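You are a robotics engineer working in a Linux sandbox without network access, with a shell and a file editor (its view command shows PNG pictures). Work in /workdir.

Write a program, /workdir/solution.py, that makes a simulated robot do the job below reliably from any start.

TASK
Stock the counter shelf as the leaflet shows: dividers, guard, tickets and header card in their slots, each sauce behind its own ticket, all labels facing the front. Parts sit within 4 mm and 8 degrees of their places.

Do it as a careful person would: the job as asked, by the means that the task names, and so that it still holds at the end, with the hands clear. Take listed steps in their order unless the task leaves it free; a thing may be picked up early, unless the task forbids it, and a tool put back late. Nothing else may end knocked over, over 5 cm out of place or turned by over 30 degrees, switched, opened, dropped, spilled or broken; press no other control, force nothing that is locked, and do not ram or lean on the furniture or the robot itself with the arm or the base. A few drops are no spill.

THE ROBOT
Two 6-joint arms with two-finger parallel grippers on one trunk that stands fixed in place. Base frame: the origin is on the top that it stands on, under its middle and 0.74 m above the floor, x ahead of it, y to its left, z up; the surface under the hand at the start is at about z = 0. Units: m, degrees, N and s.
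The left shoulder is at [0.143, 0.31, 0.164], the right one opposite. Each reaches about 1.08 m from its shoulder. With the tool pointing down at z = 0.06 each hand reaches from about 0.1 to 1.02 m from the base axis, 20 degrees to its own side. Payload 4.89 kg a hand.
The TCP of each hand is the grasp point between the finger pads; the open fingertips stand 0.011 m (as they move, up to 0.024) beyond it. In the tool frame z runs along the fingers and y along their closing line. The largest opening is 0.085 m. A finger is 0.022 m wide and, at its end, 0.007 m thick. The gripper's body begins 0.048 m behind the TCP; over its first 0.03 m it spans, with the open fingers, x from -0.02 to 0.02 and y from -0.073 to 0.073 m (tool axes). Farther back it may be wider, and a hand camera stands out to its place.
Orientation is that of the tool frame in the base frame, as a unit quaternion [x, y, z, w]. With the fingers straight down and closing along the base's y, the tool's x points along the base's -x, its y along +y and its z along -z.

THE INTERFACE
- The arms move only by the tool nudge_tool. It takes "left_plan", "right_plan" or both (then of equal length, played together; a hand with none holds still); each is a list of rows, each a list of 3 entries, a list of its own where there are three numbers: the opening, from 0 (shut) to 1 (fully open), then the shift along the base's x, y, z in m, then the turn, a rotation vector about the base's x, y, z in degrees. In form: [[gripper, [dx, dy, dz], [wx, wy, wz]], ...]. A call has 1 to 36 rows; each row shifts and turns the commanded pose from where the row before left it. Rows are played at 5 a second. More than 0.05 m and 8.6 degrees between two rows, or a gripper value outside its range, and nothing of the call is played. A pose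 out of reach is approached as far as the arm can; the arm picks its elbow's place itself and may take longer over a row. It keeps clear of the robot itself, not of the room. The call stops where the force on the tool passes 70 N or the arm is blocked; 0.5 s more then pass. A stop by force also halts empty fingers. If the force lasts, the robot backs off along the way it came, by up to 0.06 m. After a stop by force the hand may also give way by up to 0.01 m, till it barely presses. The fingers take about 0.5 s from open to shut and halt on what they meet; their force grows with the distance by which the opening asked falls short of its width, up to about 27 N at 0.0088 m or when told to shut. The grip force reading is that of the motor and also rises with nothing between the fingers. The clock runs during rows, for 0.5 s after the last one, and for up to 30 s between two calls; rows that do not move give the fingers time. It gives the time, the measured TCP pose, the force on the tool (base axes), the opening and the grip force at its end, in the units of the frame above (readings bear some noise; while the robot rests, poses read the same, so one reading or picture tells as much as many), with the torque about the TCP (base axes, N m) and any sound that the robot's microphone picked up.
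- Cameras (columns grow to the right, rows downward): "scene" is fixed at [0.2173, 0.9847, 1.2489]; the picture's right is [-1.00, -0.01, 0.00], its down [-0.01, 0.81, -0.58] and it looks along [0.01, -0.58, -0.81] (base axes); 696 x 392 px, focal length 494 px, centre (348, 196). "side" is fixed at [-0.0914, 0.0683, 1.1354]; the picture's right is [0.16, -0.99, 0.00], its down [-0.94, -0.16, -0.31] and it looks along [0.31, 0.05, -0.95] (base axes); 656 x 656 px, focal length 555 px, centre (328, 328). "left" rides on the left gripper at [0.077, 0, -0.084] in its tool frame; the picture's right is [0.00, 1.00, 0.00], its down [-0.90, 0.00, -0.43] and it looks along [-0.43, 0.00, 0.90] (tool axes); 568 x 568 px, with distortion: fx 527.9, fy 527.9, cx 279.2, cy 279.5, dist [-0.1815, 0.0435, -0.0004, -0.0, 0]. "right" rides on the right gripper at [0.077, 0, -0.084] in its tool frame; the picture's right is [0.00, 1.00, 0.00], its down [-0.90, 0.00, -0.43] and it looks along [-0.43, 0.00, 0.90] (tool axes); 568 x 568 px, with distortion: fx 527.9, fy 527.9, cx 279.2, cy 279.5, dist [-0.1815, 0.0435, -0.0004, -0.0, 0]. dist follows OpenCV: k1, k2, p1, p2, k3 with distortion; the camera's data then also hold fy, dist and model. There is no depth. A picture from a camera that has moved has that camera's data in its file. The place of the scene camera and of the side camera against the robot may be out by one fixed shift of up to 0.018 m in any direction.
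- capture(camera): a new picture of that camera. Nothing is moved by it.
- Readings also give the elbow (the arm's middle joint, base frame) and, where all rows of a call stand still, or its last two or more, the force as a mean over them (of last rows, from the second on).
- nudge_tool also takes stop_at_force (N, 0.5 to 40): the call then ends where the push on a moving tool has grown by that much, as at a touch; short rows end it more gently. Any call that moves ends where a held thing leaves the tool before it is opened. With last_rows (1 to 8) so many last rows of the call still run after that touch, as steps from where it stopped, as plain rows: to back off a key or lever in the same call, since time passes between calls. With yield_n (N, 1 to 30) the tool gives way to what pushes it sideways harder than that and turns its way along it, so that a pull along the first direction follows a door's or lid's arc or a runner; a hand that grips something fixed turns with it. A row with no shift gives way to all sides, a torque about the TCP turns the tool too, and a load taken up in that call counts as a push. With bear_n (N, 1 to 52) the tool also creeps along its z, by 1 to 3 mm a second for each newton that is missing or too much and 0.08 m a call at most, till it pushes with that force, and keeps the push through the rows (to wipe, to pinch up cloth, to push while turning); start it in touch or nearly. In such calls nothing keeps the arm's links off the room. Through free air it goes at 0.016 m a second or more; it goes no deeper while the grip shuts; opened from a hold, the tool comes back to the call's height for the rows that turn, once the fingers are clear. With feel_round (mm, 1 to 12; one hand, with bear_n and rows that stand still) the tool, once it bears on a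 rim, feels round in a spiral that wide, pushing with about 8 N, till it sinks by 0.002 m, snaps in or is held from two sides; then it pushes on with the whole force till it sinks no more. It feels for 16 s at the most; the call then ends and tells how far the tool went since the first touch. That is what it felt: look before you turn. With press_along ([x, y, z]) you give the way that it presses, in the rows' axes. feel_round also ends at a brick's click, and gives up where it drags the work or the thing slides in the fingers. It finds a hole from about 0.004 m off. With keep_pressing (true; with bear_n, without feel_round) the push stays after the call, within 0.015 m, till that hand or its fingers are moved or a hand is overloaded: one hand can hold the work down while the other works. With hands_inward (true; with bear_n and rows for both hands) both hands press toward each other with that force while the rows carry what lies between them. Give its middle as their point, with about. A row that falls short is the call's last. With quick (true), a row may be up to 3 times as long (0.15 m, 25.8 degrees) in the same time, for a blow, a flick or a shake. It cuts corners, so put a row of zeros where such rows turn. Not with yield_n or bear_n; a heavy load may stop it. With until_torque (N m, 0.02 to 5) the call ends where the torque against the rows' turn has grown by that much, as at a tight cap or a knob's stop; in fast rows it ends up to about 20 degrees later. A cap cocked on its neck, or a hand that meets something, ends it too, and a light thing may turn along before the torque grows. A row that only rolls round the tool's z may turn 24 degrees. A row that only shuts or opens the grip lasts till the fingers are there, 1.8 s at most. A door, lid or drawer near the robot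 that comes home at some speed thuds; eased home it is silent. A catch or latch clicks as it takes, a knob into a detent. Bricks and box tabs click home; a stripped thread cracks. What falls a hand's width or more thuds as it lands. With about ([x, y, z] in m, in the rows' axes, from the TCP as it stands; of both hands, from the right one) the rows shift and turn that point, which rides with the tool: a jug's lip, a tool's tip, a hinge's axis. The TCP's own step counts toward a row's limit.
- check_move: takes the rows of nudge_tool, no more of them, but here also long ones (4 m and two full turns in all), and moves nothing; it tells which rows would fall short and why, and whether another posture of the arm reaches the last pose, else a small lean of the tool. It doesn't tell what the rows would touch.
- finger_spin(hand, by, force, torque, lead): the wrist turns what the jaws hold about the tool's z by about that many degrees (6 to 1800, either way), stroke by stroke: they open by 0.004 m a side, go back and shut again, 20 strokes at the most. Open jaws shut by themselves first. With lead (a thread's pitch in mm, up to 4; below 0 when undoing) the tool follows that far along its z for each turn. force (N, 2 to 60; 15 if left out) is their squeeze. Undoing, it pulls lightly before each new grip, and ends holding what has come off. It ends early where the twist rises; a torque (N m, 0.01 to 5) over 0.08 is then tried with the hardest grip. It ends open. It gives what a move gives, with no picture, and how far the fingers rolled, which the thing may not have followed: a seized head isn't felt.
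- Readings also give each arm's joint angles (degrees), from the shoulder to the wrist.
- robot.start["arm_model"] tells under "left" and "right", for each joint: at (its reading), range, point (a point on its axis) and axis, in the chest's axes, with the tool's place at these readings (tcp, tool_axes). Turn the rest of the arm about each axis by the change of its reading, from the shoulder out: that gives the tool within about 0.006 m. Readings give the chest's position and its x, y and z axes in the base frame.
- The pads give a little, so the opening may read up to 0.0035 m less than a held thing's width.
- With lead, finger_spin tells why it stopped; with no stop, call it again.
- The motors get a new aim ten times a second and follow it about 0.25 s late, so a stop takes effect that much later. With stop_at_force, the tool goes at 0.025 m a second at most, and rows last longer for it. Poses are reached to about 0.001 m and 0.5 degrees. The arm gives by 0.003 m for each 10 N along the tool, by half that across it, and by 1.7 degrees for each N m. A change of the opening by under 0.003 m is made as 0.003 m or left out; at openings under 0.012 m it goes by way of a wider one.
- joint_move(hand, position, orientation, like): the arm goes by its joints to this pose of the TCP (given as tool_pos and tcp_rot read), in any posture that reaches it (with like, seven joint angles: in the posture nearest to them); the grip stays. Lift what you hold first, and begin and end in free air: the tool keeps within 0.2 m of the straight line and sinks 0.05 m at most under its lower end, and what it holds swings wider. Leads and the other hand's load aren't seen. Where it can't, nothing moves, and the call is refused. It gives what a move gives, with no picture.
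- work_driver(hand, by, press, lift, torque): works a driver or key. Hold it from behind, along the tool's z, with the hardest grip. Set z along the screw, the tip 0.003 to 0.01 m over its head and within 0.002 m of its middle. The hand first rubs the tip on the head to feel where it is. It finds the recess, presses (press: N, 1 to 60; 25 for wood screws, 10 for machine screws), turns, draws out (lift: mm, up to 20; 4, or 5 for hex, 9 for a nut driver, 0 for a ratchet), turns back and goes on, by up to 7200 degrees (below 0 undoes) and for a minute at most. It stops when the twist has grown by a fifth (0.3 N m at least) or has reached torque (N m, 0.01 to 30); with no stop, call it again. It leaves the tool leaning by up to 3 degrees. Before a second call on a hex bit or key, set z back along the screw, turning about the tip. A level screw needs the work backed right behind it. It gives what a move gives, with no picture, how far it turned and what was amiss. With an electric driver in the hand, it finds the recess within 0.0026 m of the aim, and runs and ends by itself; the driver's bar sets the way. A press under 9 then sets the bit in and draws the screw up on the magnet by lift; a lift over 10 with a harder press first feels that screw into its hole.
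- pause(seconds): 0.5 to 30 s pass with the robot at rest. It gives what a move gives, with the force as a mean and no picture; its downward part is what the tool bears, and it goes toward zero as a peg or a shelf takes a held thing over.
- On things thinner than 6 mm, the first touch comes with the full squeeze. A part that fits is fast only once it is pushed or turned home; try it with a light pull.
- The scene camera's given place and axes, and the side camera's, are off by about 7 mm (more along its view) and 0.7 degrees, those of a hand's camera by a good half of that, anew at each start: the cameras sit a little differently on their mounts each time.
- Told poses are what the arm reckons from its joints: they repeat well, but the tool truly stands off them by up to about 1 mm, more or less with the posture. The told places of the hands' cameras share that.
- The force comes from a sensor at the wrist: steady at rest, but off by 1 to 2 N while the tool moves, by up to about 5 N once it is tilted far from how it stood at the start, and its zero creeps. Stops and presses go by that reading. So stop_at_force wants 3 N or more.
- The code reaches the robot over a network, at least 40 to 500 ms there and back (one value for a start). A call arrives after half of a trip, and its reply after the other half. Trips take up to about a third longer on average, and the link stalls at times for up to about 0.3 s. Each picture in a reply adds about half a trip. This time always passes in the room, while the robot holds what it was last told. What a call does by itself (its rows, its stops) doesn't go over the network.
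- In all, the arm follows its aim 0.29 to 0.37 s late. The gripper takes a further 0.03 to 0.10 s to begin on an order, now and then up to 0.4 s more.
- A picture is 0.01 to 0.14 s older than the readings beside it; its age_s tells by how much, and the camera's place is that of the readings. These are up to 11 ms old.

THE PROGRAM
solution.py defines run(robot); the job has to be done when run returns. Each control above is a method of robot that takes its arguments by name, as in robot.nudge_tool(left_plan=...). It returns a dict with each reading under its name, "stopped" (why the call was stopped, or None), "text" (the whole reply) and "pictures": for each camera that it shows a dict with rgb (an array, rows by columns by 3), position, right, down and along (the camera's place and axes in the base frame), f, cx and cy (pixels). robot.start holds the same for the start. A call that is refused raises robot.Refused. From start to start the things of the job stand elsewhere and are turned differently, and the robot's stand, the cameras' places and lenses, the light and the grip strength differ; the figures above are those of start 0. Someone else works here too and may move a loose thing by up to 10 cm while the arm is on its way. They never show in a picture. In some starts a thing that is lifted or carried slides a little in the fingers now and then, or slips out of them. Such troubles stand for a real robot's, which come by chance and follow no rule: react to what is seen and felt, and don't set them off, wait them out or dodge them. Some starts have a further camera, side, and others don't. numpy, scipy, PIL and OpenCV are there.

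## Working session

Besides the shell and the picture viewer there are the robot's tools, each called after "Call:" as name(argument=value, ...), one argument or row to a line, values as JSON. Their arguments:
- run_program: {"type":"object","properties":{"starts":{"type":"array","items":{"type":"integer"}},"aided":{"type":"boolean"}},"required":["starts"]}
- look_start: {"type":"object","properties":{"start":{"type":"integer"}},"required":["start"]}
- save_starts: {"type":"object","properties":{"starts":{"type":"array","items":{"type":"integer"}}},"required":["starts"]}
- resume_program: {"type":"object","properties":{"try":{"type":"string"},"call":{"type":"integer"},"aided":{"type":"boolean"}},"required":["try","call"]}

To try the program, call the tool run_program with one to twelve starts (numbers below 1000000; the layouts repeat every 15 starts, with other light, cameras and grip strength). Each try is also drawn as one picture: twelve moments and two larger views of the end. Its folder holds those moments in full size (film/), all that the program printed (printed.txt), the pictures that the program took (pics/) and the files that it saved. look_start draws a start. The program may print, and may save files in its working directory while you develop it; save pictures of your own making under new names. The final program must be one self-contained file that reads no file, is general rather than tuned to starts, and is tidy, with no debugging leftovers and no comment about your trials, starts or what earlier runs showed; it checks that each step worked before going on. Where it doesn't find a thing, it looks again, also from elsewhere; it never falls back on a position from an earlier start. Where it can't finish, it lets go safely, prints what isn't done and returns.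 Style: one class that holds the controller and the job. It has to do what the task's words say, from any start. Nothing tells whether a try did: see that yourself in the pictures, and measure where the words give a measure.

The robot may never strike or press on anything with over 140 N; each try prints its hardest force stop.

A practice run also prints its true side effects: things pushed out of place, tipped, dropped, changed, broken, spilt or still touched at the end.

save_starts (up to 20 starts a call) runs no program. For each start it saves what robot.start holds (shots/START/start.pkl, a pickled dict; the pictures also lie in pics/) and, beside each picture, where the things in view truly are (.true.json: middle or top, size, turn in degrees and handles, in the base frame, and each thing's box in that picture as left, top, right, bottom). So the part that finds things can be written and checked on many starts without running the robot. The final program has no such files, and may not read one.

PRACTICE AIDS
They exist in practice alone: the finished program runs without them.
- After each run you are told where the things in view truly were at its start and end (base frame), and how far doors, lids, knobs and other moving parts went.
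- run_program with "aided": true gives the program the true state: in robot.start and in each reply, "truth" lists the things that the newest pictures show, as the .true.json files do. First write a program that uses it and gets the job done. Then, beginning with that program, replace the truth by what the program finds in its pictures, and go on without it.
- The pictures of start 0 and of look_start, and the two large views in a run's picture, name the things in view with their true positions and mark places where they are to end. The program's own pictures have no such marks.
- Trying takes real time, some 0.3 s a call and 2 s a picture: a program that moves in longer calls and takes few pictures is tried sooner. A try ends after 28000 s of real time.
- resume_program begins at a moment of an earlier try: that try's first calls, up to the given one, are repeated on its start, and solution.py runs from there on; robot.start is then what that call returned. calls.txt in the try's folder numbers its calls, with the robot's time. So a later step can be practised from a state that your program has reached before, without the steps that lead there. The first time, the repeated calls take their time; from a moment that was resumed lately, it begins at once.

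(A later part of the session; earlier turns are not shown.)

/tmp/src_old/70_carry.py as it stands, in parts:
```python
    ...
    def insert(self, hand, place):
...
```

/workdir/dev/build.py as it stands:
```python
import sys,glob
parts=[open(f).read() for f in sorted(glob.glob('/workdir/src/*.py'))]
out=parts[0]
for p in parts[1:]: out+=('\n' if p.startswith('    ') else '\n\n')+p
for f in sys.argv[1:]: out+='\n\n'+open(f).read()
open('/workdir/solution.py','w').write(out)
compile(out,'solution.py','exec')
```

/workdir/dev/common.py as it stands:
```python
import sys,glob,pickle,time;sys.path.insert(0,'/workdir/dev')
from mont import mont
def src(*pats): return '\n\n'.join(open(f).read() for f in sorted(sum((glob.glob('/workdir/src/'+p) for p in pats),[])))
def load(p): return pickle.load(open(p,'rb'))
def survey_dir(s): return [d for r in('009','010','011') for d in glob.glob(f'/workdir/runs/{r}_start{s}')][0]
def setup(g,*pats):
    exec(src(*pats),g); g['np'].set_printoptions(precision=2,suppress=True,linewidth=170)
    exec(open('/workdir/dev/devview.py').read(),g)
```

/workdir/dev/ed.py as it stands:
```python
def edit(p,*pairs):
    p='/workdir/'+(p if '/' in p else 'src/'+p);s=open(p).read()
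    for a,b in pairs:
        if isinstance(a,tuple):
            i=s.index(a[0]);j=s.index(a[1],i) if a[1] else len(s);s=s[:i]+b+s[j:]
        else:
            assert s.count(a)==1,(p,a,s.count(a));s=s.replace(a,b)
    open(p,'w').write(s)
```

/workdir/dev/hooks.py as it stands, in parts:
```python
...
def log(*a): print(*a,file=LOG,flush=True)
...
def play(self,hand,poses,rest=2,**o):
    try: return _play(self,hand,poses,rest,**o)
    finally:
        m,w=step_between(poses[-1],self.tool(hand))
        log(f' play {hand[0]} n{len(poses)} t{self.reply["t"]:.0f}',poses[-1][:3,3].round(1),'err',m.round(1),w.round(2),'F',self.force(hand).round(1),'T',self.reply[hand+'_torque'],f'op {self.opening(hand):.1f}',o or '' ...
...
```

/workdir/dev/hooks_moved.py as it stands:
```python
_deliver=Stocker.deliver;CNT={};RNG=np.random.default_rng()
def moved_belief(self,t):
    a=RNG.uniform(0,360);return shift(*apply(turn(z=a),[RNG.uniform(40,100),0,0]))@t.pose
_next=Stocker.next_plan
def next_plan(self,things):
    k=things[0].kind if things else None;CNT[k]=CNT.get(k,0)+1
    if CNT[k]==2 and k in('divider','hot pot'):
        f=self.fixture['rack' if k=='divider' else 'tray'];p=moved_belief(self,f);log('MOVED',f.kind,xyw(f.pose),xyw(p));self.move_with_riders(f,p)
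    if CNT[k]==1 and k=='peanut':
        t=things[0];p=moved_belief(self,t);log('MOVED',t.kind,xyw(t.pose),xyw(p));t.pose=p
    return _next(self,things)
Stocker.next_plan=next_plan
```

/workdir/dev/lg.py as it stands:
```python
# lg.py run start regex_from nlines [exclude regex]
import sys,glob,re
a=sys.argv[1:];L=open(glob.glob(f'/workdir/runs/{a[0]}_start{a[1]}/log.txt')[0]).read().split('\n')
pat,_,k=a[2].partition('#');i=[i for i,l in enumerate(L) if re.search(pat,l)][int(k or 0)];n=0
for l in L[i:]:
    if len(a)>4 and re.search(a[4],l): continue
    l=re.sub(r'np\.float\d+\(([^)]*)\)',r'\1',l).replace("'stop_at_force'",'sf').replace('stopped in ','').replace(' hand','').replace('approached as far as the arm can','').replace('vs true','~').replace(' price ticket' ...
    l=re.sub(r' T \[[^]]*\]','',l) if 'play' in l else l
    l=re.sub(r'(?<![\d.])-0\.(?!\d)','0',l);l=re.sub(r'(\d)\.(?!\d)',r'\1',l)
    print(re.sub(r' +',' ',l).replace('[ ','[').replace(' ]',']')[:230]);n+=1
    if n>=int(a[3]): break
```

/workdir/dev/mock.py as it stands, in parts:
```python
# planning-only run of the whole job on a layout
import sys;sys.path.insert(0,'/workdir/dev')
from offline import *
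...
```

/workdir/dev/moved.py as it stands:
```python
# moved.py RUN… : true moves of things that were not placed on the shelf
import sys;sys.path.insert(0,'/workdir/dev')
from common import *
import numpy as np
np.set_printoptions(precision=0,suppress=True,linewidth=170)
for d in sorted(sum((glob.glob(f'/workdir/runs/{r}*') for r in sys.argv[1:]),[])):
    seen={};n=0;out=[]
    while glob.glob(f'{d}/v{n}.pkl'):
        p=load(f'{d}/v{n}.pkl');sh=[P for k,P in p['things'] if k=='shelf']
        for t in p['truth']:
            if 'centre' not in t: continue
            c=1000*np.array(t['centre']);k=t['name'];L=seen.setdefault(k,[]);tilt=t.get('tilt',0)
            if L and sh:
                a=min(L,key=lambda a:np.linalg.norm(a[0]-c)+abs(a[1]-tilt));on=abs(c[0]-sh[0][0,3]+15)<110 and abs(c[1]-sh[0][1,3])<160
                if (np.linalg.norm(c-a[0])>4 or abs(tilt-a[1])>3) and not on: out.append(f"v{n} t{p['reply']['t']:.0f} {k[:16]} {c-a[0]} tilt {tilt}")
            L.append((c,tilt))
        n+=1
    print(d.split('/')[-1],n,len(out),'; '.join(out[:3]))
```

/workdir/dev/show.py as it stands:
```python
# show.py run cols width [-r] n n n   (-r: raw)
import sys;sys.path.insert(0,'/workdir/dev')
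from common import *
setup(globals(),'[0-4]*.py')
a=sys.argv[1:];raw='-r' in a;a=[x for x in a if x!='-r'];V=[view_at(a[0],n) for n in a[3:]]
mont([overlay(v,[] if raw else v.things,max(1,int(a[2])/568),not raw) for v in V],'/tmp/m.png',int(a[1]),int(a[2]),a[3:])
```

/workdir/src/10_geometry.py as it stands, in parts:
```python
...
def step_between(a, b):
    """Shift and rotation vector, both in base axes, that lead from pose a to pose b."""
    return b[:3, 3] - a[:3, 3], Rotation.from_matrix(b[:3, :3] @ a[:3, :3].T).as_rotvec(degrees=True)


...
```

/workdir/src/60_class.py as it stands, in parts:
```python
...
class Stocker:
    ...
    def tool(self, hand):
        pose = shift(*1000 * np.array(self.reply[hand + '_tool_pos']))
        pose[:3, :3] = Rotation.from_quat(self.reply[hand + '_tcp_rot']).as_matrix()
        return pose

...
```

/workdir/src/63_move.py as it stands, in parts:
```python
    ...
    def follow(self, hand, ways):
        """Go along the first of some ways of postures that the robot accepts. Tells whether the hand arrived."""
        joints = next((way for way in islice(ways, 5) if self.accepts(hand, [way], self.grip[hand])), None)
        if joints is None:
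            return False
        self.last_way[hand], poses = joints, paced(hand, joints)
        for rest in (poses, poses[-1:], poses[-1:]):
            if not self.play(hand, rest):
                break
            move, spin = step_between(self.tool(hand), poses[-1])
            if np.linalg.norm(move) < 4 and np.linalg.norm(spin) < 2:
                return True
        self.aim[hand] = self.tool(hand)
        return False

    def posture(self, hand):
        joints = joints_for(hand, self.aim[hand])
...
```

```bash
cd /workdir/dev && cat > /tmp/e.py <<'EOF'
import sys;sys.path.insert(0,'/workdir/dev')
from ed import edit
edit('63_move.py',
("""            if not self.play(hand, rest):
                break
            move, spin = step_between(self.tool(hand), poses[-1])
            if np.linalg.norm(move) < 4 and np.linalg.norm(spin) < 2:
                return True
        self.aim[hand] = self.tool(hand)
        return False
""","""            if not self.play(hand, rest):
                return False
            move, spin = np.linalg.norm(step_between(self.tool(hand), poses[-1]), axis=1)
            if move < 1.8 and spin < 1:
                return True
        # The hand rests off its aim, as it may after a stop at speed: reckon anew from where it is.
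        self.aim[hand] = self.tool(hand)
        return move < 6 and spin < 3
"""))
EOF
python3 /tmp/e.py && cd .. && python3 dev/build.py dev/hooks.py dev/hooks_moved.py
```

```text
(no output)
```

Call:
run_program(
  starts=[30,31,33,34,35,36],
  aided=true,
)

```text
start 30: the program ran to its end; ended at 2064 s after 828 calls; force stops 0; side effects: none; picture: runs/024_start30/film.png
truly, at the start (base frame, m): shelf divider middle [0.254, -0.102, 0.032], turned 8.0 degrees; shelf divider middle [0.261, -0.15, 0.032], turned 8.0 degrees; shelf divider middle [0.267, -0.198, 0.032], turned 8.0 degrees; front guard middle [0.236, -0.302, 0.022], turned 8.0 degrees; header card middle [0.23, -0.257, 0.046], turned 8.0 degrees; peanut butter price ticket middle [0.088, -0.216, 0.028], turned -82.0 degrees; sesame paste price ticket middle [0.149, -0.208, 0.028], turned -82.0 degrees; oyster sauce price ticket middle [0.139, -0.13, 0.028], turned -82.0 degrees; small sesame paste jar middle [0.28, 0.579, 0.044], turned -68.0 degrees; small peanut butter jar middle [0.243, 0.51, 0.044], turned -153.0 degrees; small hot pot dip jar middle [0.207, 0.441, 0.052], turned -43.0 degrees; small peanut butter jar middle [0.349, 0.543, 0.044], turned 162.0 degrees; small sesame paste jar middle [0.312, 0.474, 0.044], turned -138.0 degrees; small hot pot dip jar middle [0.276, 0.405, 0.052], turned -103.0 degrees; small oyster sauce bottle middle [0.382, 0.437, 0.063], turned -173.0 degrees; small oyster sauce bottle middle [0.345, 0.368, 0.063], turned -78.0 degrees
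truly, at the end (base frame, m): shelf divider middle [0.289, 0.044, 0.074], turned 0.0 degrees; shelf divider middle [0.289, 0.12, 0.074], turned 0.0 degrees; shelf divider middle [0.289, 0.196, 0.074], turned 0.0 degrees; front guard middle [0.22, 0.12, 0.064], turned -90.0 degrees; header card middle [0.361, 0.12, 0.188], turned -90.0 degrees; peanut butter price ticket middle [0.186, 0.234, 0.028], turned -90.0 degrees; sesame paste price ticket middle [0.187, 0.157, 0.028], turned -90.0 degrees; hot pot dip price ticket middle [0.186, 0.082, 0.028], turned -90.0 degrees; oyster sauce price ticket middle [0.186, 0.006, 0.028], turned -90.0 degrees; small sesame paste jar middle [0.258, 0.157, 0.09], turned -92.0 degrees; small peanut butter jar middle [0.319, 0.234, 0.09], turned -91.0 degrees; small hot pot dip jar middle [0.259, 0.082, 0.098], turned -93.0 degrees; small peanut butter jar middle [0.26, 0.233, 0.09], turned -88.0 degrees; small sesame paste jar middle [0.318, 0.157, 0.09], turned -90.0 degrees; small hot pot dip jar middle [0.318, 0.082, 0.098], turned -87.0 degrees; small oyster sauce bottle middle [0.317, 0.006, 0.109], turned -91.0 degrees
Trouble: the divider is not where it was.
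Trouble: the oyster has slipped out of the fingers.
Trouble: the oyster has slipped out of the fingers.
Trouble: the hot pot is not where it was.
Trouble: the peanut has slipped out of the fingers.
The shelf is stocked.

start 31: the program ran to its end; ended at 391 s after 187 calls; force stops 0; side effects: none; picture: runs/024_start31/film.png
truly, at the start (base frame, m): shelf divider middle [0.343, -0.237, 0.032], turned 17.0 degrees; shelf divider middle [0.357, -0.282, 0.032], turned 17.0 degrees; shelf divider middle [0.372, -0.328, 0.032], turned 17.0 degrees; front guard middle [0.358, -0.436, 0.022], turned 17.0 degrees; header card middle [0.345, -0.393, 0.046], turned 17.0 degrees; peanut butter price ticket middle [0.198, -0.376, 0.028], turned -73.0 degrees; sesame paste price ticket middle [0.257, -0.358, 0.028], turned -73.0 degrees; hot pot dip price ticket middle [0.175, -0.302, 0.028], turned -73.0 degrees; oyster sauce price ticket middle [0.234, -0.283, 0.028], turned -73.0 degrees; small sesame paste jar middle [0.305, 0.421, 0.044], turned -20.0 degrees; small peanut butter jar middle [0.331, 0.348, 0.044], turned -105.0 degrees; small hot pot dip jar middle [0.358, 0.274, 0.052], turned 5.0 degrees; small peanut butter jar middle [0.378, 0.448, 0.044], turned -150.0 degrees; small sesame paste jar middle [0.405, 0.374, 0.044], turned -90.0 degrees; small hot pot dip jar middle [0.431, 0.301, 0.052], turned -55.0 degrees; small oyster sauce bottle middle [0.478, 0.401, 0.063], turned -125.0 degrees
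truly, at the end (base frame, m): shelf divider middle [0.339, 0.02, 0.074], turned 0.0 degrees; shelf divider middle [0.357, -0.282, 0.032], turned 17.0 degrees; shelf divider middle [0.34, 0.096, 0.074], turned 0.0 degrees; front guard middle [0.358, -0.436, 0.022], turned 17.0 degrees; header card middle [0.345, -0.393, 0.046], turned 17.0 degrees; peanut butter price ticket middle [0.198, -0.376, 0.028], turned -73.0 degrees; sesame paste price ticket middle [0.257, -0.357, 0.028], turned -73.0 degrees; hot pot dip price ticket middle [0.175, -0.302, 0.028], turned -73.0 degrees; oyster sauce price ticket middle [0.234, -0.283, 0.028], turned -73.0 degrees; small sesame paste jar middle [0.305, 0.421, 0.044], turned -20.0 degrees; small peanut butter jar middle [0.331, 0.348, 0.044], turned -105.0 degrees; small hot pot dip jar middle [0.358, 0.274, 0.052], turned 5.0 degrees; small peanut butter jar middle [0.378, 0.448, 0.044], turned -150.0 degrees; small sesame paste jar middle [0.405, 0.374, 0.044], turned -90.0 degrees; small hot pot dip jar middle [0.431, 0.301, 0.052], turned -55.0 degrees; small oyster sauce bottle middle [0.478, 0.401, 0.063], turned -125.0 degrees
Trouble: the divider is not where it was.
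Trouble: cannot find the divider.
Not done: divider, header, guard, peanut ticket, peanut, sesame ticket, sesame, hot pot ticket, hot pot, oyster ticket, oyster.

start 33: the program ran to its end; ended at 1466 s after 680 calls; force stops 0; side effects: none; picture: runs/024_start33/film.png
truly, at the start (base frame, m): shelf divider middle [0.418, -0.19, 0.032], turned -16.0 degrees; shelf divider middle [0.405, -0.236, 0.032], turned -16.0 degrees; shelf divider middle [0.391, -0.282, 0.032], turned -16.0 degrees; front guard middle [0.32, -0.364, 0.022], turned -16.0 degrees; header card middle [0.333, -0.321, 0.046], turned -16.0 degrees; peanut butter price ticket middle [0.22, -0.226, 0.028], turned -106.0 degrees; sesame paste price ticket middle [0.28, -0.243, 0.028], turned -106.0 degrees; hot pot dip price ticket middle [0.242, -0.151, 0.028], turned -106.0 degrees; oyster sauce price ticket middle [0.302, -0.168, 0.028], turned -106.0 degrees; small sesame paste jar middle [0.325, 0.477, 0.044], turned -29.0 degrees; small peanut butter jar middle [0.34, 0.401, 0.044], turned -114.0 degrees; small hot pot dip jar middle [0.356, 0.324, 0.052], turned -4.0 degrees; small peanut butter jar middle [0.402, 0.493, 0.044], turned -159.0 degrees; small sesame paste jar middle [0.417, 0.416, 0.044], turned -99.0 degrees; small hot pot dip jar middle [0.432, 0.339, 0.052], turned -64.0 degrees; small oyster sauce bottle middle [0.494, 0.431, 0.063], turned -134.0 degrees
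truly, at the end (base frame, m): shelf divider middle [0.339, -0.006, 0.074], turned 0.0 degrees; shelf divider middle [0.34, 0.07, 0.074], turned 0.0 degrees; shelf divider middle [0.34, 0.146, 0.074], turned 0.0 degrees; front guard middle [0.27, 0.07, 0.064], turned -90.0 degrees; header card middle [0.411, 0.071, 0.188], turned -90.0 degrees; peanut butter price ticket middle [0.236, 0.185, 0.028], turned -90.0 degrees; sesame paste price ticket middle [0.236, 0.109, 0.028], turned -90.0 degrees; hot pot dip price ticket middle [0.237, 0.032, 0.028], turned -90.0 degrees; oyster sauce price ticket middle [0.236, -0.044, 0.028], turned -90.0 degrees; small sesame paste jar middle [0.308, 0.107, 0.09], turned -91.0 degrees; small peanut butter jar middle [0.368, 0.183, 0.09], turned -90.0 degrees; small hot pot dip jar middle [0.367, 0.031, 0.098], turned -89.0 degrees; small peanut butter jar middle [0.402, 0.493, 0.044], turned -159.0 degrees; small sesame paste jar middle [0.368, 0.107, 0.09], turned -92.0 degrees; small hot pot dip jar middle [0.31, 0.032, 0.098], turned -90.0 degrees; small oyster sauce bottle middle [0.368, -0.045, 0.109], turned -91.0 degrees
Trouble: the divider is not where it was.
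Trouble: the hot pot is not where it was.
Trouble: cannot get the peanut into its place.
Not done: peanut.

start 34: the program ran to its end; ended at 469 s after 212 calls; force stops 0; side effects: none; picture: runs/024_start34/film.png
truly, at the start (base frame, m): shelf divider middle [0.345, -0.156, 0.032], turned -10.0 degrees; shelf divider middle [0.337, -0.203, 0.032], turned -10.0 degrees; shelf divider middle [0.328, -0.25, 0.032], turned -10.0 degrees; front guard middle [0.267, -0.34, 0.022], turned -10.0 degrees; header card middle [0.274, -0.296, 0.046], turned -10.0 degrees; small sesame paste jar middle [0.269, 0.505, 0.044], turned -36.0 degrees; small peanut butter jar middle [0.274, 0.428, 0.044], turned -121.0 degrees; small hot pot dip jar middle [0.279, 0.35, 0.052], turned -11.0 degrees; small peanut butter jar middle [0.347, 0.51, 0.044], turned -166.0 degrees; small sesame paste jar middle [0.352, 0.432, 0.044], turned -106.0 degrees; small hot pot dip jar middle [0.357, 0.355, 0.052], turned -71.0 degrees; small oyster sauce bottle middle [0.43, 0.437, 0.063], turned -141.0 degrees; small oyster sauce bottle middle [0.435, 0.359, 0.063], turned -46.0 degrees; small delivery tray middle [0.352, 0.432, 0.015], turned -86.0 degrees; shelf leaflet middle [0.577, -0.248, 0.133], turned -91.0 degrees
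truly, at the end (base frame, m): shelf divider middle [0.237, 0.07, 0.082], turned 0.0 degrees; shelf divider middle [0.337, -0.204, 0.032], turned -10.0 degrees; shelf divider middle [0.289, 0.146, 0.074], turned 0.0 degrees; front guard middle [0.266, -0.341, 0.022], turned -10.0 degrees; header card middle [0.274, -0.296, 0.046], turned -10.0 degrees; peanut butter price ticket middle [0.152, -0.214, 0.028], turned -100.0 degrees; sesame paste price ticket middle [0.213, -0.224, 0.028], turned -100.0 degrees; hot pot dip price ticket middle [0.166, -0.137, 0.028], turned -100.0 degrees; oyster sauce price ticket middle [0.227, -0.148, 0.028], turned -100.0 degrees; small sesame paste jar middle [0.269, 0.505, 0.044], turned -36.0 degrees; small peanut butter jar middle [0.274, 0.428, 0.044], turned -121.0 degrees; small hot pot dip jar middle [0.279, 0.35, 0.052], turned -11.0 degrees; small peanut butter jar middle [0.347, 0.51, 0.044], turned -166.0 degrees; small sesame paste jar middle [0.352, 0.432, 0.044], turned -106.0 degrees; small hot pot dip jar middle [0.357, 0.355, 0.052], turned -71.0 degrees; small oyster sauce bottle middle [0.43, 0.437, 0.063], turned -141.0 degrees
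Trouble: the divider does not show in its place.
Trouble: the divider is not where it was.
Trouble: cannot find the divider.
Not done: divider, header, guard, peanut ticket, peanut, sesame ticket, sesame, hot pot ticket, hot pot, oyster ticket, oyster.

start 35: the program ran to its end; ended at 1634 s after 713 calls; force stops 0; side effects: none; picture: runs/024_start35/film.png
truly, at the start (base frame, m): shelf divider middle [0.338, -0.291, 0.032], turned 20.0 degrees; shelf divider middle [0.355, -0.336, 0.032], turned 20.0 degrees; shelf divider middle [0.371, -0.381, 0.032], turned 20.0 degrees; front guard middle [0.363, -0.489, 0.022], turned 20.0 degrees; header card middle [0.348, -0.447, 0.046], turned 20.0 degrees; peanut butter price ticket middle [0.2, -0.438, 0.028], turned -70.0 degrees; sesame paste price ticket middle [0.258, -0.416, 0.028], turned -70.0 degrees; hot pot dip price ticket middle [0.173, -0.364, 0.028], turned -70.0 degrees; oyster sauce price ticket middle [0.231, -0.343, 0.028], turned -70.0 degrees; small sesame paste jar middle [0.246, 0.365, 0.044], turned -47.0 degrees; small peanut butter jar middle [0.237, 0.287, 0.044], turned -132.0 degrees; small hot pot dip jar middle [0.227, 0.21, 0.052], turned -22.0 degrees; small peanut butter jar middle [0.324, 0.355, 0.044], turned -177.0 degrees; small sesame paste jar middle [0.314, 0.278, 0.044], turned -117.0 degrees; small hot pot dip jar middle [0.305, 0.201, 0.052], turned -82.0 degrees; small oyster sauce bottle middle [0.392, 0.268, 0.063], turned -152.0 degrees
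truly, at the end (base frame, m): shelf divider middle [0.339, -0.106, 0.074], turned 0.0 degrees; shelf divider middle [0.339, -0.03, 0.074], turned 0.0 degrees; shelf divider middle [0.339, 0.046, 0.074], turned 0.0 degrees; front guard middle [0.27, -0.03, 0.064], turned -90.0 degrees; header card middle [0.411, -0.029, 0.188], turned -90.0 degrees; peanut butter price ticket middle [0.236, 0.084, 0.028], turned -90.0 degrees; sesame paste price ticket middle [0.236, 0.008, 0.028], turned -90.0 degrees; hot pot dip price ticket middle [0.236, -0.068, 0.028], turned -90.0 degrees; oyster sauce price ticket middle [0.236, -0.143, 0.028], turned -90.0 degrees; small sesame paste jar middle [0.309, 0.008, 0.09], turned -91.0 degrees; small peanut butter jar middle [0.237, 0.288, 0.044], turned -132.0 degrees; small hot pot dip jar middle [0.31, -0.068, 0.098], turned -91.0 degrees; small peanut butter jar middle [0.324, 0.355, 0.044], turned -177.0 degrees; small sesame paste jar middle [0.367, 0.007, 0.09], turned -92.0 degrees; small hot pot dip jar middle [0.368, -0.069, 0.098], turned -90.0 degrees; small oyster sauce bottle middle [0.367, -0.145, 0.109], turned -90.0 degrees
Trouble: the divider is not where it was.
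Trouble: the hot pot is not where it was.
Trouble: cannot get the peanut into its place.
Not done: peanut.

start 36: the program ran to its end; ended at 2303 s after 872 calls; force stops 0; side effects: none; picture: runs/024_start36/film.png
truly, at the start (base frame, m): shelf divider middle [0.328, -0.267, 0.032], turned 4.0 degrees; shelf divider middle [0.332, -0.315, 0.032], turned 4.0 degrees; shelf divider middle [0.336, -0.363, 0.032], turned 4.0 degrees; front guard middle [0.298, -0.465, 0.022], turned 4.0 degrees; header card middle [0.295, -0.42, 0.046], turned 4.0 degrees; peanut butter price ticket middle [0.156, -0.371, 0.028], turned -86.0 degrees; sesame paste price ticket middle [0.217, -0.366, 0.028], turned -86.0 degrees; hot pot dip price ticket middle [0.15, -0.293, 0.028], turned -86.0 degrees; oyster sauce price ticket middle [0.212, -0.288, 0.028], turned -86.0 degrees; small sesame paste jar middle [0.212, 0.39, 0.044], turned -25.0 degrees; small peanut butter jar middle [0.232, 0.315, 0.044], turned -110.0 degrees; small hot pot dip jar middle [0.252, 0.239, 0.052], turned 0.0 degrees; small peanut butter jar middle [0.288, 0.41, 0.044], turned -155.0 degrees; small sesame paste jar middle [0.307, 0.334, 0.044], turned -95.0 degrees; small hot pot dip jar middle [0.327, 0.259, 0.052], turned -60.0 degrees; small oyster sauce bottle middle [0.383, 0.354, 0.063], turned -130.0 degrees
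truly, at the end (base frame, m): shelf divider middle [0.339, -0.106, 0.074], turned 0.0 degrees; shelf divider middle [0.339, -0.03, 0.074], turned 0.0 degrees; shelf divider middle [0.339, 0.046, 0.074], turned 0.0 degrees; front guard middle [0.27, -0.03, 0.064], turned -90.0 degrees; header card middle [0.411, -0.031, 0.188], turned -90.0 degrees; peanut butter price ticket middle [0.237, 0.083, 0.028], turned -90.0 degrees; sesame paste price ticket middle [0.236, 0.008, 0.028], turned -90.0 degrees; hot pot dip price ticket middle [0.236, -0.068, 0.028], turned -90.0 degrees; oyster sauce price ticket middle [0.236, -0.144, 0.028], turned -89.0 degrees; small sesame paste jar middle [0.309, 0.008, 0.09], turned -90.0 degrees; small peanut butter jar middle [0.31, 0.084, 0.09], turned -92.0 degrees; small hot pot dip jar middle [0.309, -0.067, 0.098], turned -87.0 degrees; small peanut butter jar middle [0.367, 0.084, 0.09], turned -89.0 degrees; small sesame paste jar middle [0.366, 0.008, 0.09], turned -88.0 degrees; small hot pot dip jar middle [0.368, -0.07, 0.098], turned -92.0 degrees; small oyster sauce bottle middle [0.368, -0.143, 0.109], turned -92.0 degrees
Trouble: the divider is not where it was.
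Trouble: the hot pot is not where it was.
Trouble: the sesame has slipped out of the fingers.
Trouble: the sesame has slipped out of the fingers.
Trouble: the peanut is not where it was.
The shelf is stocked.
```

```bash
cd /workdir; for s in 31 34; do echo "=== $s"; python3 dev/lg.py 024 $s 'MOVED' 70 'play|pic|face|refit|finger|^ +[a-z ]+ \[|push_home|withdraw' | cut -c1-170 | head -34; done
```

```text
=== 31
MOVED rack [359.4 -433.9 0 17.1] [334.6 -387.2 0 17.1]
> deliver divider right tilt 0 at [0 0 46] t 238.5 call 120
< measure [v29] divider = 0.59 [335.5 -237.4 8 17.4] ~ [-7.4 -0.5 0] yaw 0.4 tilt 0/0.4
< sight right = True [338.2 23.8 65.8 -0.1] ~ [1.5 1.9 -0.3] yaw -0.1 tilt 3/3.2 grasp [-9.6 -1.8 54.7 0 -2.9 0]
> seat_plate right [340 22 49.9 0] t 271.0 call 136
< seat_plate = True [0.5 0 0.5 0.3 0.2 0]
< check_place divider = True done True [0.6 -0.1 0.4 -0.3 0 0] ~ [1.6 2 0.3] yaw -0.0 tilt 0/0.3
> deliver divider right tilt 9 at [-4 0 48] t 299.1 call 151
< measure [v33] divider = 0.00 [319.9 -187.8 8 17.4] ~ [-37.1 94.1 0] yaw 0.4 tilt 0/0.4
!! deliver the divider is not where it was
> recover divider t 303.7 call 154
> review_rack t 313.2 call 157
< measure [v38,v39,v40,v41] divider = 0.15 [345.8 -236.9 8 17.5] ~ [-11 44.6 0] yaw 0.5 tilt 0/1.2
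< measure [v38,v39,v40,v41] guard = 0.78 [360.4 -433.7 8.1 17.4] ~ [2.4 2.3 -0.4] yaw 0.4 tilt 0/0.1
< measure [v38,v39,v40,v41] header = 0.82 [346.4 -390.7 8.2 17.4] ~ [1.4 2.2 -0.3] yaw 0.4 tilt 0/0.2
< measure [v38,v39,v40,v41] peanut ticket = 0.86 [202.1 -373.4 8 -72.7] ~ [3 2.3 0] yaw 0.3 tilt 0/3.3 peanut butter
< measure [v38,v39,v40,v41] sesame ticket = 0.77 [259.1 -355.5 8 -72.8] ~ [2.1 1.5 0] yaw 0.2 tilt 0/0.0 sesame paste
< measure [v38,v39,v40,v41] hot pot ticket = 0.81 [176.5 -299.7 8 -72.7] ~ [1.5 2.2 0] yaw 0.3 tilt 0/0.1 hot pot dip
< measure [v38,v39,v40,v41] oyster ticket = 0.82 [235.9 -281.1 8 -72.6] ~ [1.8 1.9 0] yaw 0.4 tilt 0/0.2 oyster sauce
< review_rack = [divider] 
!! recover cannot find the divider

=== 34
MOVED rack [266.4 -341.5 0 -10] [343.2 -307.5 0 -10]
> deliver divider right tilt 0 at [0 0 46] t 247.8 call 117
< measure [v29] divider = 0.54 [412.8 -168.8 8.1 -10.1] ~ [67.7 -12.3 0.1] yaw -0.1 tilt 0/1.4
< sight right = True [269 68.2 73.6 -0.1] ~ [56.3 -0.9 -0.4] yaw -0.1 tilt 0/0.9 grasp [12 0.8 47.9 0 -0.3 0]
> seat_plate right [288.5 69.1 49.6 0.1] t 276.9 call 130
< seat_plate = True [3.5 0 0.5 0 3.3 0]
< check_place divider = False done False [-1.1 0 1.6 0.3 -0.1 0] ~ [50.4 -1.1 -6.8] yaw 0.1 tilt 7/0.3
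> inspect [divider] t 310.4 call 146
< check_place divider = False done False [0.3 0 2.7 0.1 2.2 0] ~ [52.7 -1 -5.8] yaw 0.1 tilt 7/2.3
!! deliver the divider does not show in its place
> recover divider t 340.4 call 159
> inspect [divider] t 346.3 call 161
< check_place divider = True done True [0.2 0 3.1 -0.1 2.1 0] ~ [52.6 -0.9 -5.4] yaw 0.1 tilt 7/2.1
> deliver divider right tilt 0 at [0 0 46] t 376.0 call 176
< measure [v39] divider = 0.08 [422.2 -120.9 8.1 -10.1] ~ [85.4 84.2 0.1] yaw -0.1 tilt 0/2.6
!! deliver the divider is not where it was
> recover divider t 384.3 call 179
> review_rack t 394.8 call 182
< measure [v44,v45,v46,v47] divider = 0.22 [346.2 -150.9 8 -10.1] ~ [9.5 54.8 -0.1] yaw -0.1 tilt 0/4.2
< measure [v44,v45,v46,v47] guard = 0.88 [266.6 -341.7 8.1 -10.1] ~ [0.6 -0.6 -0.4] yaw -0.1 tilt 0/0.3
< measure [v44,v45,v46,v47] header = 0.82 [274.4 -297.3 8.2 -10] ~ [0.4 -1.3 -0.3] yaw -0.0 tilt 0/0.0
< measure [v44,v45,v46,v47] peanut ticket = 0.89 [153.3 -214.8 7.9 -100] ~ [0.6 -0.7 -0.1] yaw -0.0 tilt 0/2.0 peanut butter
< measure [v44,v45,v46,v47] sesame ticket = 0.93 [213 -225.4 8 -100.1] ~ [-0.1 -1.4 0] yaw -0.1 tilt 0/0.2 sesame paste
< measure [v44,v45,v46,v47] hot pot ticket = 0.90 [165.5 -137.8 8 -100] ~ [-0.5 -0.8 0] yaw 0.0 tilt 0/0.2 hot pot dip
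< measure [v44,v45,v46,v47] oyster ticket = 0.91 [226.8 -148.6 8 -100.2] ~ [-0.3 -0.6 0] yaw -0.2 tilt 0/0.2 oyster sauce
< review_rack = [divider] 
!! recover cannot find the divider
```

```bash
cd /workdir && for s in 33 35; do echo "=== $s"; grep MOVED runs/024_start$s/log.txt; python3 dev/lg.py 024 $s 'MOVED peanut' 70 'play|pic|face|refit|finger|push_home|withdraw' | cut -c1-170 | head -14; done; for s in 30 36; do echo "== $s"; grep -B3 -E '^!! deliver.*slipped' runs/024_start$s/log.txt | grep -E 'play|!!' | sed -E 's/ T \[[^]]*\]//; s/ +/ /g' | cut -c1-200; python3 dev/moved.py 024_start$s | head; done
```

```text
=== 33
MOVED rack [ 320.7 -363.5   -0.   -16.9] [ 358.2 -399.7   -0.   -16.9]
MOVED tray [418.7 418.1   0.   11.1] [489.8 426.3   0.   11.1]
MOVED peanut [ 401.7  491.4    4.  -159.2] [ 331.6  518.3    4.  -159.2]
MOVED peanut [401.7 491.4 4 -159.2] [331.6 518.3 4 -159.2]
> deliver peanut left tilt 0 at [0 0 82] t 1378.2 call 649
< measure [v117] peanut = 0.74 [339.4 400 3.9 -114.3] ~ [-1.6 -1 -0.1] yaw -0.3 tilt 0/0.0
< read_label peanut [v118,v119] = 23.59 [373.1 185.1 114.1 -90.3] ~ [2.1 1 1.1] yaw -0.3 tilt 0/0.2
< sight left = True [373.1 185.1 114.1 -90.3] ~ [2.1 1 1.1] yaw -0.3 tilt 0/0.2 grasp [1.1 -2.4 81.6 -0.1 -0.2 -80.1]
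> seat_jar left [369.4 184 50.1 -90.1] t 1423.9 call 664
< seat_jar = True [0.2 -0.3 1.2 -0.2 0.1 0.3]
< read_label peanut [v120,v121] = 14.08 [369.1 183.8 50.1 -89.2] ~ [1.1 0.8 0.1] yaw 0.8 tilt 0/0.0
< check_place peanut = True done True [0.3 -0.4 0 0 0 0.9] ~ [1.1 0.8 0.1] yaw 0.8 tilt 0/0.0

=== 35
MOVED rack [ 361.  -489.7    0.    19.9] [ 408.6 -505.7    0.    19.9]
MOVED tray [311.  276.3  -0.   -7. ] [313.8 225.8  -0.   -7. ]
MOVED peanut [ 236.9  288.7    4.  -132.6] [ 279.1  374.3    4.  -132.6]
MOVED peanut [236.9 288.7 4 -132.6] [279.1 374.3 4 -132.6]

== 30
 play l n1 t1116 [344.1 368.3 111.5] err [ 0.8 -0.2 0.8] [-0. 0.23 0.23] F [0.8 0.2 0.4] op 53.2 
 play l n5 t1119 [344.1 368.3 131.5] err [ 0.8 -0.3 0.7] [-0. 0.23 0.23] F [ 0.2 0.4 -2.2] op 52.8 {'stop_at_force': 15} 
 play l n35 t1121 [261.4 4.6 220.4] err [ 83.1 363.1 11.3] [-0.01 -0.37 12.09] F [-0.2 -0.3 0. ] op 0.0 stopped in row 6 (left hand): the held thing left the tool 
!! deliver the oyster has slipped out of the fingers
 play r n9 t1207 [345.6 367.1 111.5] err [1.1 0.3 0.6] [-0.01 0.23 -0.01] F [ 0.1 -0.6 0.7] op 66.0 {'stop_at_force': 6} 
 play r n1 t1209 [345.6 367.1 111.5] err [1. 0.6 0.8] [-0.24 0.22 -0.01] F [ 0.2 -1.7 3.3] op 53.2 
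 play r n5 t1212 [345.6 367.1 131.5] err [0.9 0.9 2.1] [ 0.1 0.35 -0.01] F [-0.2 -0.3 1.9] op 48.8 {'stop_at_force': 15} 
!! deliver the oyster has slipped out of the fingers
 play l n1 t1821 [348. 543.4 85.8] err [-0.3 -0.4 0.7] [ 0.4 -0.11 0.1 ] F [ 0. -0.4 3.7] op 50.4 
 play l n5 t1824 [348. 543.4 105.8] err [-0.5 -0.5 0.1] [0.41 0.06 0.1 ] F [-0.1 -0.4 -1.3] op 50.4 {'stop_at_force': 15} 
 play l n54 t1826 [319.1 232.8 194.6] err [ 28.3 309.8 5. ] [ -0.13 0.18 -107.2 ] F [-0.4 0. 0.6] op 0.0 stopped in row 6 (left hand): the held thing left the tool 
!! deliver the peanut has slipped out of the fingers
024_start30 145 1 v128 t1854 small peanut but [9. 0. 0.] tilt 0
== 36
 play l n1 t1752 [310.4 335. 85.9] err [ 0.1 -0.8 1.1] [-0.54 0.31 -0.18] F [-1.2 -0.5 2.8] op 50.4 
 play l n5 t1754 [310.4 335. 105.9] err [ 0.1 -0.3 0.6] [-0.54 0.31 -0.18] F [-1.4 -1. -1.3] op 50.4 {'stop_at_force': 15} 
 play l n68 t1757 [366.6 7.6 194.9] err [-56.5 327.1 15.6] [-0.57 0.14 -5.98] F [-1. -0.6 0. ] op 0.0 stopped in row 6 (left hand): the held thing left the tool 
!! deliver the sesame has slipped out of the fingers
 play r n1 t1844 [313.4 348. 85.9] err [ 0.2 -0.1 1.7] [ 0.21 -0.15 0.05] F [-0.4 0.8 2.1] op 50.4 
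 play r n5 t1847 [313.4 348. 105.9] err [0.4 0.2 1.1] [ 0.1 -0.13 0.05] F [-0.3 0.5 -3.4] op 50.4 {'stop_at_force': 15} 
 play r n27 t1850 [366.5 7.7 195.5] err [-52.9 340.4 31.1] [ 0.36 -0.18 -7.13] F [-0.2 0.7 -1.5] op 0.0 stopped in row 8 (right hand): the held thing left the tool 
!! deliver the sesame has slipped out of the fingers
024_start36 156 3 v69 t1102 peanut butter pr [12. 17.  0.] tilt 0; v119 t1785 small sesame pas [ 7. 15.  0.] tilt 0; v124 t1874 small sesame pas [ 2. -5.  0.] tilt 0
```

```bash
cd /workdir && cat > /tmp/st.py <<'EOF'
import re,glob,numpy as np,collections
S=collections.defaultdict(list);M=collections.defaultdict(list);C=collections.defaultdict(list)
for f in sorted(glob.glob('runs/02[234]_*/log.txt')):
    L=open(f).read().split('\n');r=f.split('/')[1][1:].replace('_start',':')
    for i,l in enumerate(L):
        if l.startswith('< sight'):
            p=[x for x in L[i-6:i] if x.startswith('< refit') and 'shelf =' not in x][-1];m=re.match(r'< refit \[(.*?)\] (.*) = ([\d.]+)',p);k=m[2].split()[-1]
            e=re.search(r'vs true \[([^\]]*)\]',l);e=np.linalg.norm(np.array(e[1].split(),float)) if e else -1
            S[k].append((float(m[3]),r,m[1],round(e)))
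        m=re.match(r'< measure \[(v\d+)\] (.*) = ([\d.]+)',l)
        if m:
            e=re.search(r'vs true \[([^\]]*)\]',l);e=np.linalg.norm(np.array(e[1].split(),float)) if e else -1
            M[m[2].split()[-1]].append((float(m[3]),r,m[1],round(e)))
        if l.startswith('< check_place') and '= True' in l:
            p=[x for x in L[i-3:i] if x.startswith('< refit')][-1];m=re.match(r'< refit \[(.*?)\] (.*) = ([\d.]+)',p)
            e=re.search(r'vs true \[([^\]]*)\]',l);e=np.linalg.norm(np.array(e[1].split(),float)) if e else -1
            C[m[2].split()[-1]].append((float(m[3]),r,m[1][:4],round(e)))
for n,D in(('sight',S),('grip',M),('check',C)):
    for k,v in D.items(): print(n,k,len(v),'median',np.median([x[0] for x in v]),' '.join('%.2f/%s/%s/e%d'%x for x in sorted(v)[:7]))
EOF
python3 /tmp/st.py; python3 dev/lg.py 024 36 'pic 68' 12 'play'|cut -c1-200
```

```text
sight divider 69 median 0.92 0.51/24:34/v31/e56 0.73/22:29/v27/e1 0.73/22:29/v35/e1 0.75/22:18/v35/e4 0.76/22:29/v31/e1 0.77/22:20/v27/e2 0.79/22:18/v31/e3
sight header 25 median 0.89 0.52/24:36/v48/e17 0.68/22:18/v39/e3 0.68/24:35/v48/e2 0.70/22:23/v51/e2 0.70/22:24/v44/e1 0.71/22:29/v39/e3 0.72/22:26/v39/e2
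sight guard 29 median 0.84 0.70/22:20/v43/e1 0.70/22:27/v43/e2 0.72/22:18/v43/e1 0.74/22:17/v49/e4 0.75/22:23/v55/e2 0.75/22:28/v43/e2 0.76/22:26/v43/e1
sight ticket 77 median 0.95 0.77/22:18/v50/e1 0.78/22:18/v54/e1 0.78/24:35/v56/e1 0.82/22:19/v50/e2 0.82/23:22/v68/e2 0.82/23:22/v79/e2 0.83/22:23/v70/e2
sight oyster 40 median 0.78 0.37/22:23/v91/e76 0.58/24:36/v92/e85 0.62/22:27/v70/e2 0.64/22:18/v78/e506 0.65/24:30/v76/e2 0.69/22:20/v84/e86 0.69/23:22/v115/e86
sight pot 36 median 0.815 0.30/24:36/v97/e3 0.46/24:36/v115/e1 0.50/22:20/v94/e1 0.51/22:23/v98/e4 0.59/23:22/v120/e1 0.61/23:25/v136/e1 0.64/24:35/v117/e3
sight sesame 36 median 0.82 0.63/24:36/v135/e2 0.65/22:20/v99/e1 0.67/24:30/v119/e1 0.70/23:22/v135/e2 0.74/22:21/v104/e3 0.74/23:22/v130/e2 0.75/24:30/v124/e2
sight peanut 37 median 0.74 0.56/22:23/v123/e2 0.59/23:16/v151/e2 0.60/22:20/v109/e1 0.62/23:22/v152/e2 0.66/23:22/v140/e2 0.67/22:27/v100/e3 0.67/23:22/v147/e2
grip divider 77 median 0.87 0.00/24:30/v29/e62 0.00/24:31/v33/e101 0.00/24:33/v29/e53 0.08/24:34/v39/e120 0.20/24:35/v29/e51 0.34/24:36/v29/e57 0.54/24:34/v29/e69
grip header 25 median 0.98 0.71/22:20/v37/e2 0.76/22:21/v37/e1 0.79/22:23/v49/e2 0.85/22:24/v37/e0 0.85/22:29/v37/e2 0.88/22:27/v37/e1 0.90/22:15/v44/e1
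grip guard 26 median 0.98 0.66/22:20/v41/e2 0.87/24:36/v52/e1 0.88/22:19/v41/e1 0.88/23:22/v62/e2 0.89/24:35/v50/e2 0.91/23:16/v62/e1 0.92/23:17/v55/e1
grip ticket 76 median 0.95 0.66/22:18/v60/e1 0.69/24:35/v71/e1 0.74/23:16/v77/e1 0.76/22:20/v61/e2 0.79/22:21/v56/e1 0.79/22:21/v65/e1 0.80/22:26/v48/e1
grip oyster 41 median 0.74 0.62/22:20/v77/e1 0.62/22:28/v82/e368 0.64/23:16/v97/e1 0.67/23:25/v109/e1 0.68/24:35/v87/e1 0.68/24:36/v90/e425 0.69/22:18/v76/e77
grip pot 40 median 0.785 0.04/24:30/v99/e101 0.04/24:33/v93/e62 0.10/24:35/v102/e47 0.10/24:36/v100/e60 0.65/24:36/v95/e1 0.67/22:20/v92/e0 0.67/23:16/v127/e1
grip sesame 38 median 0.72 0.57/23:16/v132/e1 0.61/22:20/v97/e1 0.63/24:36/v123/e1 0.64/23:16/v137/e1 0.65/24:35/v125/e1 0.66/22:18/v101/e2 0.68/22:15/v100/e2
grip peanut 39 median 0.74 0.04/24:36/v138/e65 0.57/24:36/v143/e2 0.63/22:18/v106/e1 0.63/24:36/v148/e2 0.64/23:22/v162/e0 0.66/22:23/v116/e2 0.68/23:22/v145/e2
check divider 115 median 0.96 0.52/24:34/v36,/e53 0.84/23:16/v159/e1 0.86/22:23/v126/e2 0.88/22:20/v36/e1 0.89/22:18/v116/e1 0.89/22:20/v117/e1 0.89/22:23/v126/e2
check header 37 median 0.9 0.69/24:30/v49/e3 0.75/23:16/v159/e2 0.78/22:20/v117/e1 0.79/23:22/v155/e2 0.80/22:27/v108/e3 0.81/24:30/v142/e2 0.82/22:27/v40/e4
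check guard 37 median 0.96 0.52/22:17/v55,/e32 0.56/24:30/v53/e1 0.70/23:22/v65/e1 0.72/23:25/v65/e2 0.87/24:33/v53/e2 0.89/23:16/v65/e1 0.93/22:23/v126/e2
check ticket 140 median 0.87 0.51/23:16/v88/e1 0.61/24:33/v61/e2 0.65/22:18/v63/e1 0.65/22:23/v67/e3 0.69/22:23/v63/e3 0.71/24:30/v142/e3 0.71/24:33/v65/e2
check oyster 70 median 0.8 0.63/24:36/v93,/e59 0.64/22:23/v87,/e2 0.69/22:28/v80,/e3 0.69/24:36/v88,/e3 0.70/22:20/v80,/e1 0.71/24:30/v77,/e2 0.71/24:30/v92,/e56
check pot 70 median 0.76 0.64/24:30/v97,/e3 0.65/23:16/v159/e1 0.65/24:36/v116/e1 0.65/24:36/v98,/e2 0.66/22:23/v104/e2 0.67/22:20/v117/e1 0.67/22:23/v99,/e3
check sesame 70 median 0.8 0.66/23:22/v131/e1 0.69/24:30/v120/e2 0.71/22:23/v114/e3 0.72/22:20/v105/e2 0.73/23:16/v159/e2 0.73/23:22/v155/e2 0.74/23:25/v147/e0
check peanut 68 median 0.76 0.58/24:36/v146/e1 0.60/22:24/v116/e2 0.61/22:18/v109/e1 0.61/22:21/v110/e2 0.61/23:22/v165/e2 0.62/23:16/v152/e2 0.65/24:36/v151/e1
pic 68 right t 1072.8 call 404
< refit [v68] rack = 0.49 [297.3 -465.8 0 4.3] 
> review_rack t 1086.8 call 409
< face right [300.88 -369.07 34] 330 [-93.55] = True 
pic 69 right t 1102.4 call 414
< face right [300.88 -369.07 34] 330 [-3.55] = True 
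pic 70 right t 1109.3 call 417
< face right [300.88 -369.07 34] 330 [86.45] = True 
pic 71 right t 1116.7 call 420
< face right [300.88 -369.07 34] 330 [176.45] = True 
pic 72 right t 1131.3 call 424
< refit [v69,v70,v71,v72] peanut ticket = 0.89 [166.5 -353.8 8.1 -93.5] ~ [-1.6 0.2 0.1] yaw -0.5 tilt 0/0.1 peanut butter
```

```bash
cd /workdir && python3 dev/lg.py 024 36 '> deliver header' 60 'play|pic|face|push_home' | cut -c1-170 | head -20; python3 dev/lg.py 024 36 'pic 96' 16 'play|face' | cut -c1-170;  python3 dev/show.py 024_start36 2 700 48 97 115 92
```

```text
> deliver header right tilt 0 at [0 0 67] t 572.5 call 220
< refit [v46] header = 1.00 [293.4 -420.5 8.5 4.3] ~ [-1.6 -0.5 0] yaw 0.3 tilt 0/0.1
< refit [v46] header = 1.00 [293.4 -420.5 8.5 4.3] ~ [-1.6 -0.5 0] yaw 0.3 tilt 0/0.1
< measure [v46] header = 1.00 [293.4 -420.5 8.5 4.3] ~ [-1.6 -0.5 0] yaw 0.3 tilt 0/0.1
< refit [v47] shelf = 0.91 [336.8 -30.3 0.2 0] 
< refit [v48] shelf = 0.78 [341.5 -31.9 0.2 0.1] 
 finger 1.8
< refit [v48] header = 0.52 [408.9 -30.8 179.5 -90.2] ~ [-2 0.3 17] yaw -0.2 tilt 0/0.2
< sight right = True [408.9 -30.8 179.5 -90.2] ~ [-2 0.3 17] yaw -0.2 tilt 0/0.2 grasp [0.5 1.5 69 -0.1 -0.1 -179.9]
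> seat_plate right [409.6 -30.3 150.3 -90.1] t 627.0 call 238
< seat_plate = False [-1.1 1.6 16.8 -1.7 1.1 -0.2]
< refit [v49] shelf = 0.91 [337.5 -30.7 0.6 0] 
< refit [v50] shelf = 0.80 [341.5 -32.2 0 0.1] 
 finger 1.5
< refit [v50] header = 0.82 [411.2 -30.3 164.6 -90.3] ~ [-0.8 0.2 2.1] yaw -0.3 tilt 3/1.6
< sight right = True [411.2 -30.3 164.6 -90.3] ~ [-0.8 0.2 2.1] yaw -0.3 tilt 3/1.6 grasp [1.2 1.9 84.1 -3 0 -180]
> seat_plate right [409.6 -31.2 150.3 -90.1] t 682.2 call 254
< seat_plate = True [-0.2 0.2 1.5 0.1 -0.4 0]
< refit [v51] shelf = 0.85 [341.5 -32.2 -0.1 0.1] 
< refit [v51] header = 0.93 [409.6 -30.8 150.7 -90.1] ~ [-1.4 0.3 0.2] yaw -0.1 tilt 0/0.2
pic 96 left t 1481.9 call 558
< refit [v96] shelf = 0.76 [339.4 -31.5 0.9 0] 
pic 97 right t 1481.9 call 559
< refit [v97] shelf = 0.84 [337.7 -30.2 -0.4 0] 
< refit [v96] hot pot = 0.76 [363.7 -66 111.6 -90.2] ~ [-2.1 2.1 -0.4] yaw -0.2 tilt 0/0.3
< refit [v96,v97] hot pot = 0.53 [363.7 -66 111.6 -90.2] ~ [-2.1 2.1 -0.4] yaw -0.2 tilt 0/0.3
< refit [v97] hot pot = 0.29 [363.7 -66 111.6 -90.2] ~ [-2.1 2.1 -0.4] yaw -0.2 tilt 0/0.3
< refit [v96,v97] hot pot = 0.53 [364.3 -66.2 111.5 -90.2] ~ [-1.8 2.1 -0.5] yaw -0.2 tilt 0/0.4
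< refit [v97] hot pot = 0.30 [364.3 -66.2 111.5 -90.2] ~ [-1.8 2.1 -0.5] yaw -0.2 tilt 0/0.4
< read_label hot pot [v96,v97] = 20.65 [364.3 -66.2 111.5 -87.6] ~ [-1.8 2.1 -0.5] yaw 2.4 tilt 0/0.4
< sight left = True [364.3 -66.2 111.5 -87.6] ~ [-1.8 2.1 -0.5] yaw 2.4 tilt 0/0.4 grasp [1.6 1.4 100.4 4.8 -8.9 57.4]
> seat_jar left [366.2 -68.3 50 -90.1] t 1481.9 call 559
< push_home = True height -0.0
< seat_jar = True [0.3 0 0 -0.2 -0.1 0.1]
pic 98 right t 1505.3 call 569
< refit [v98] shelf = 0.85 [337.8 -30.2 -0.5 -0.1] 
```

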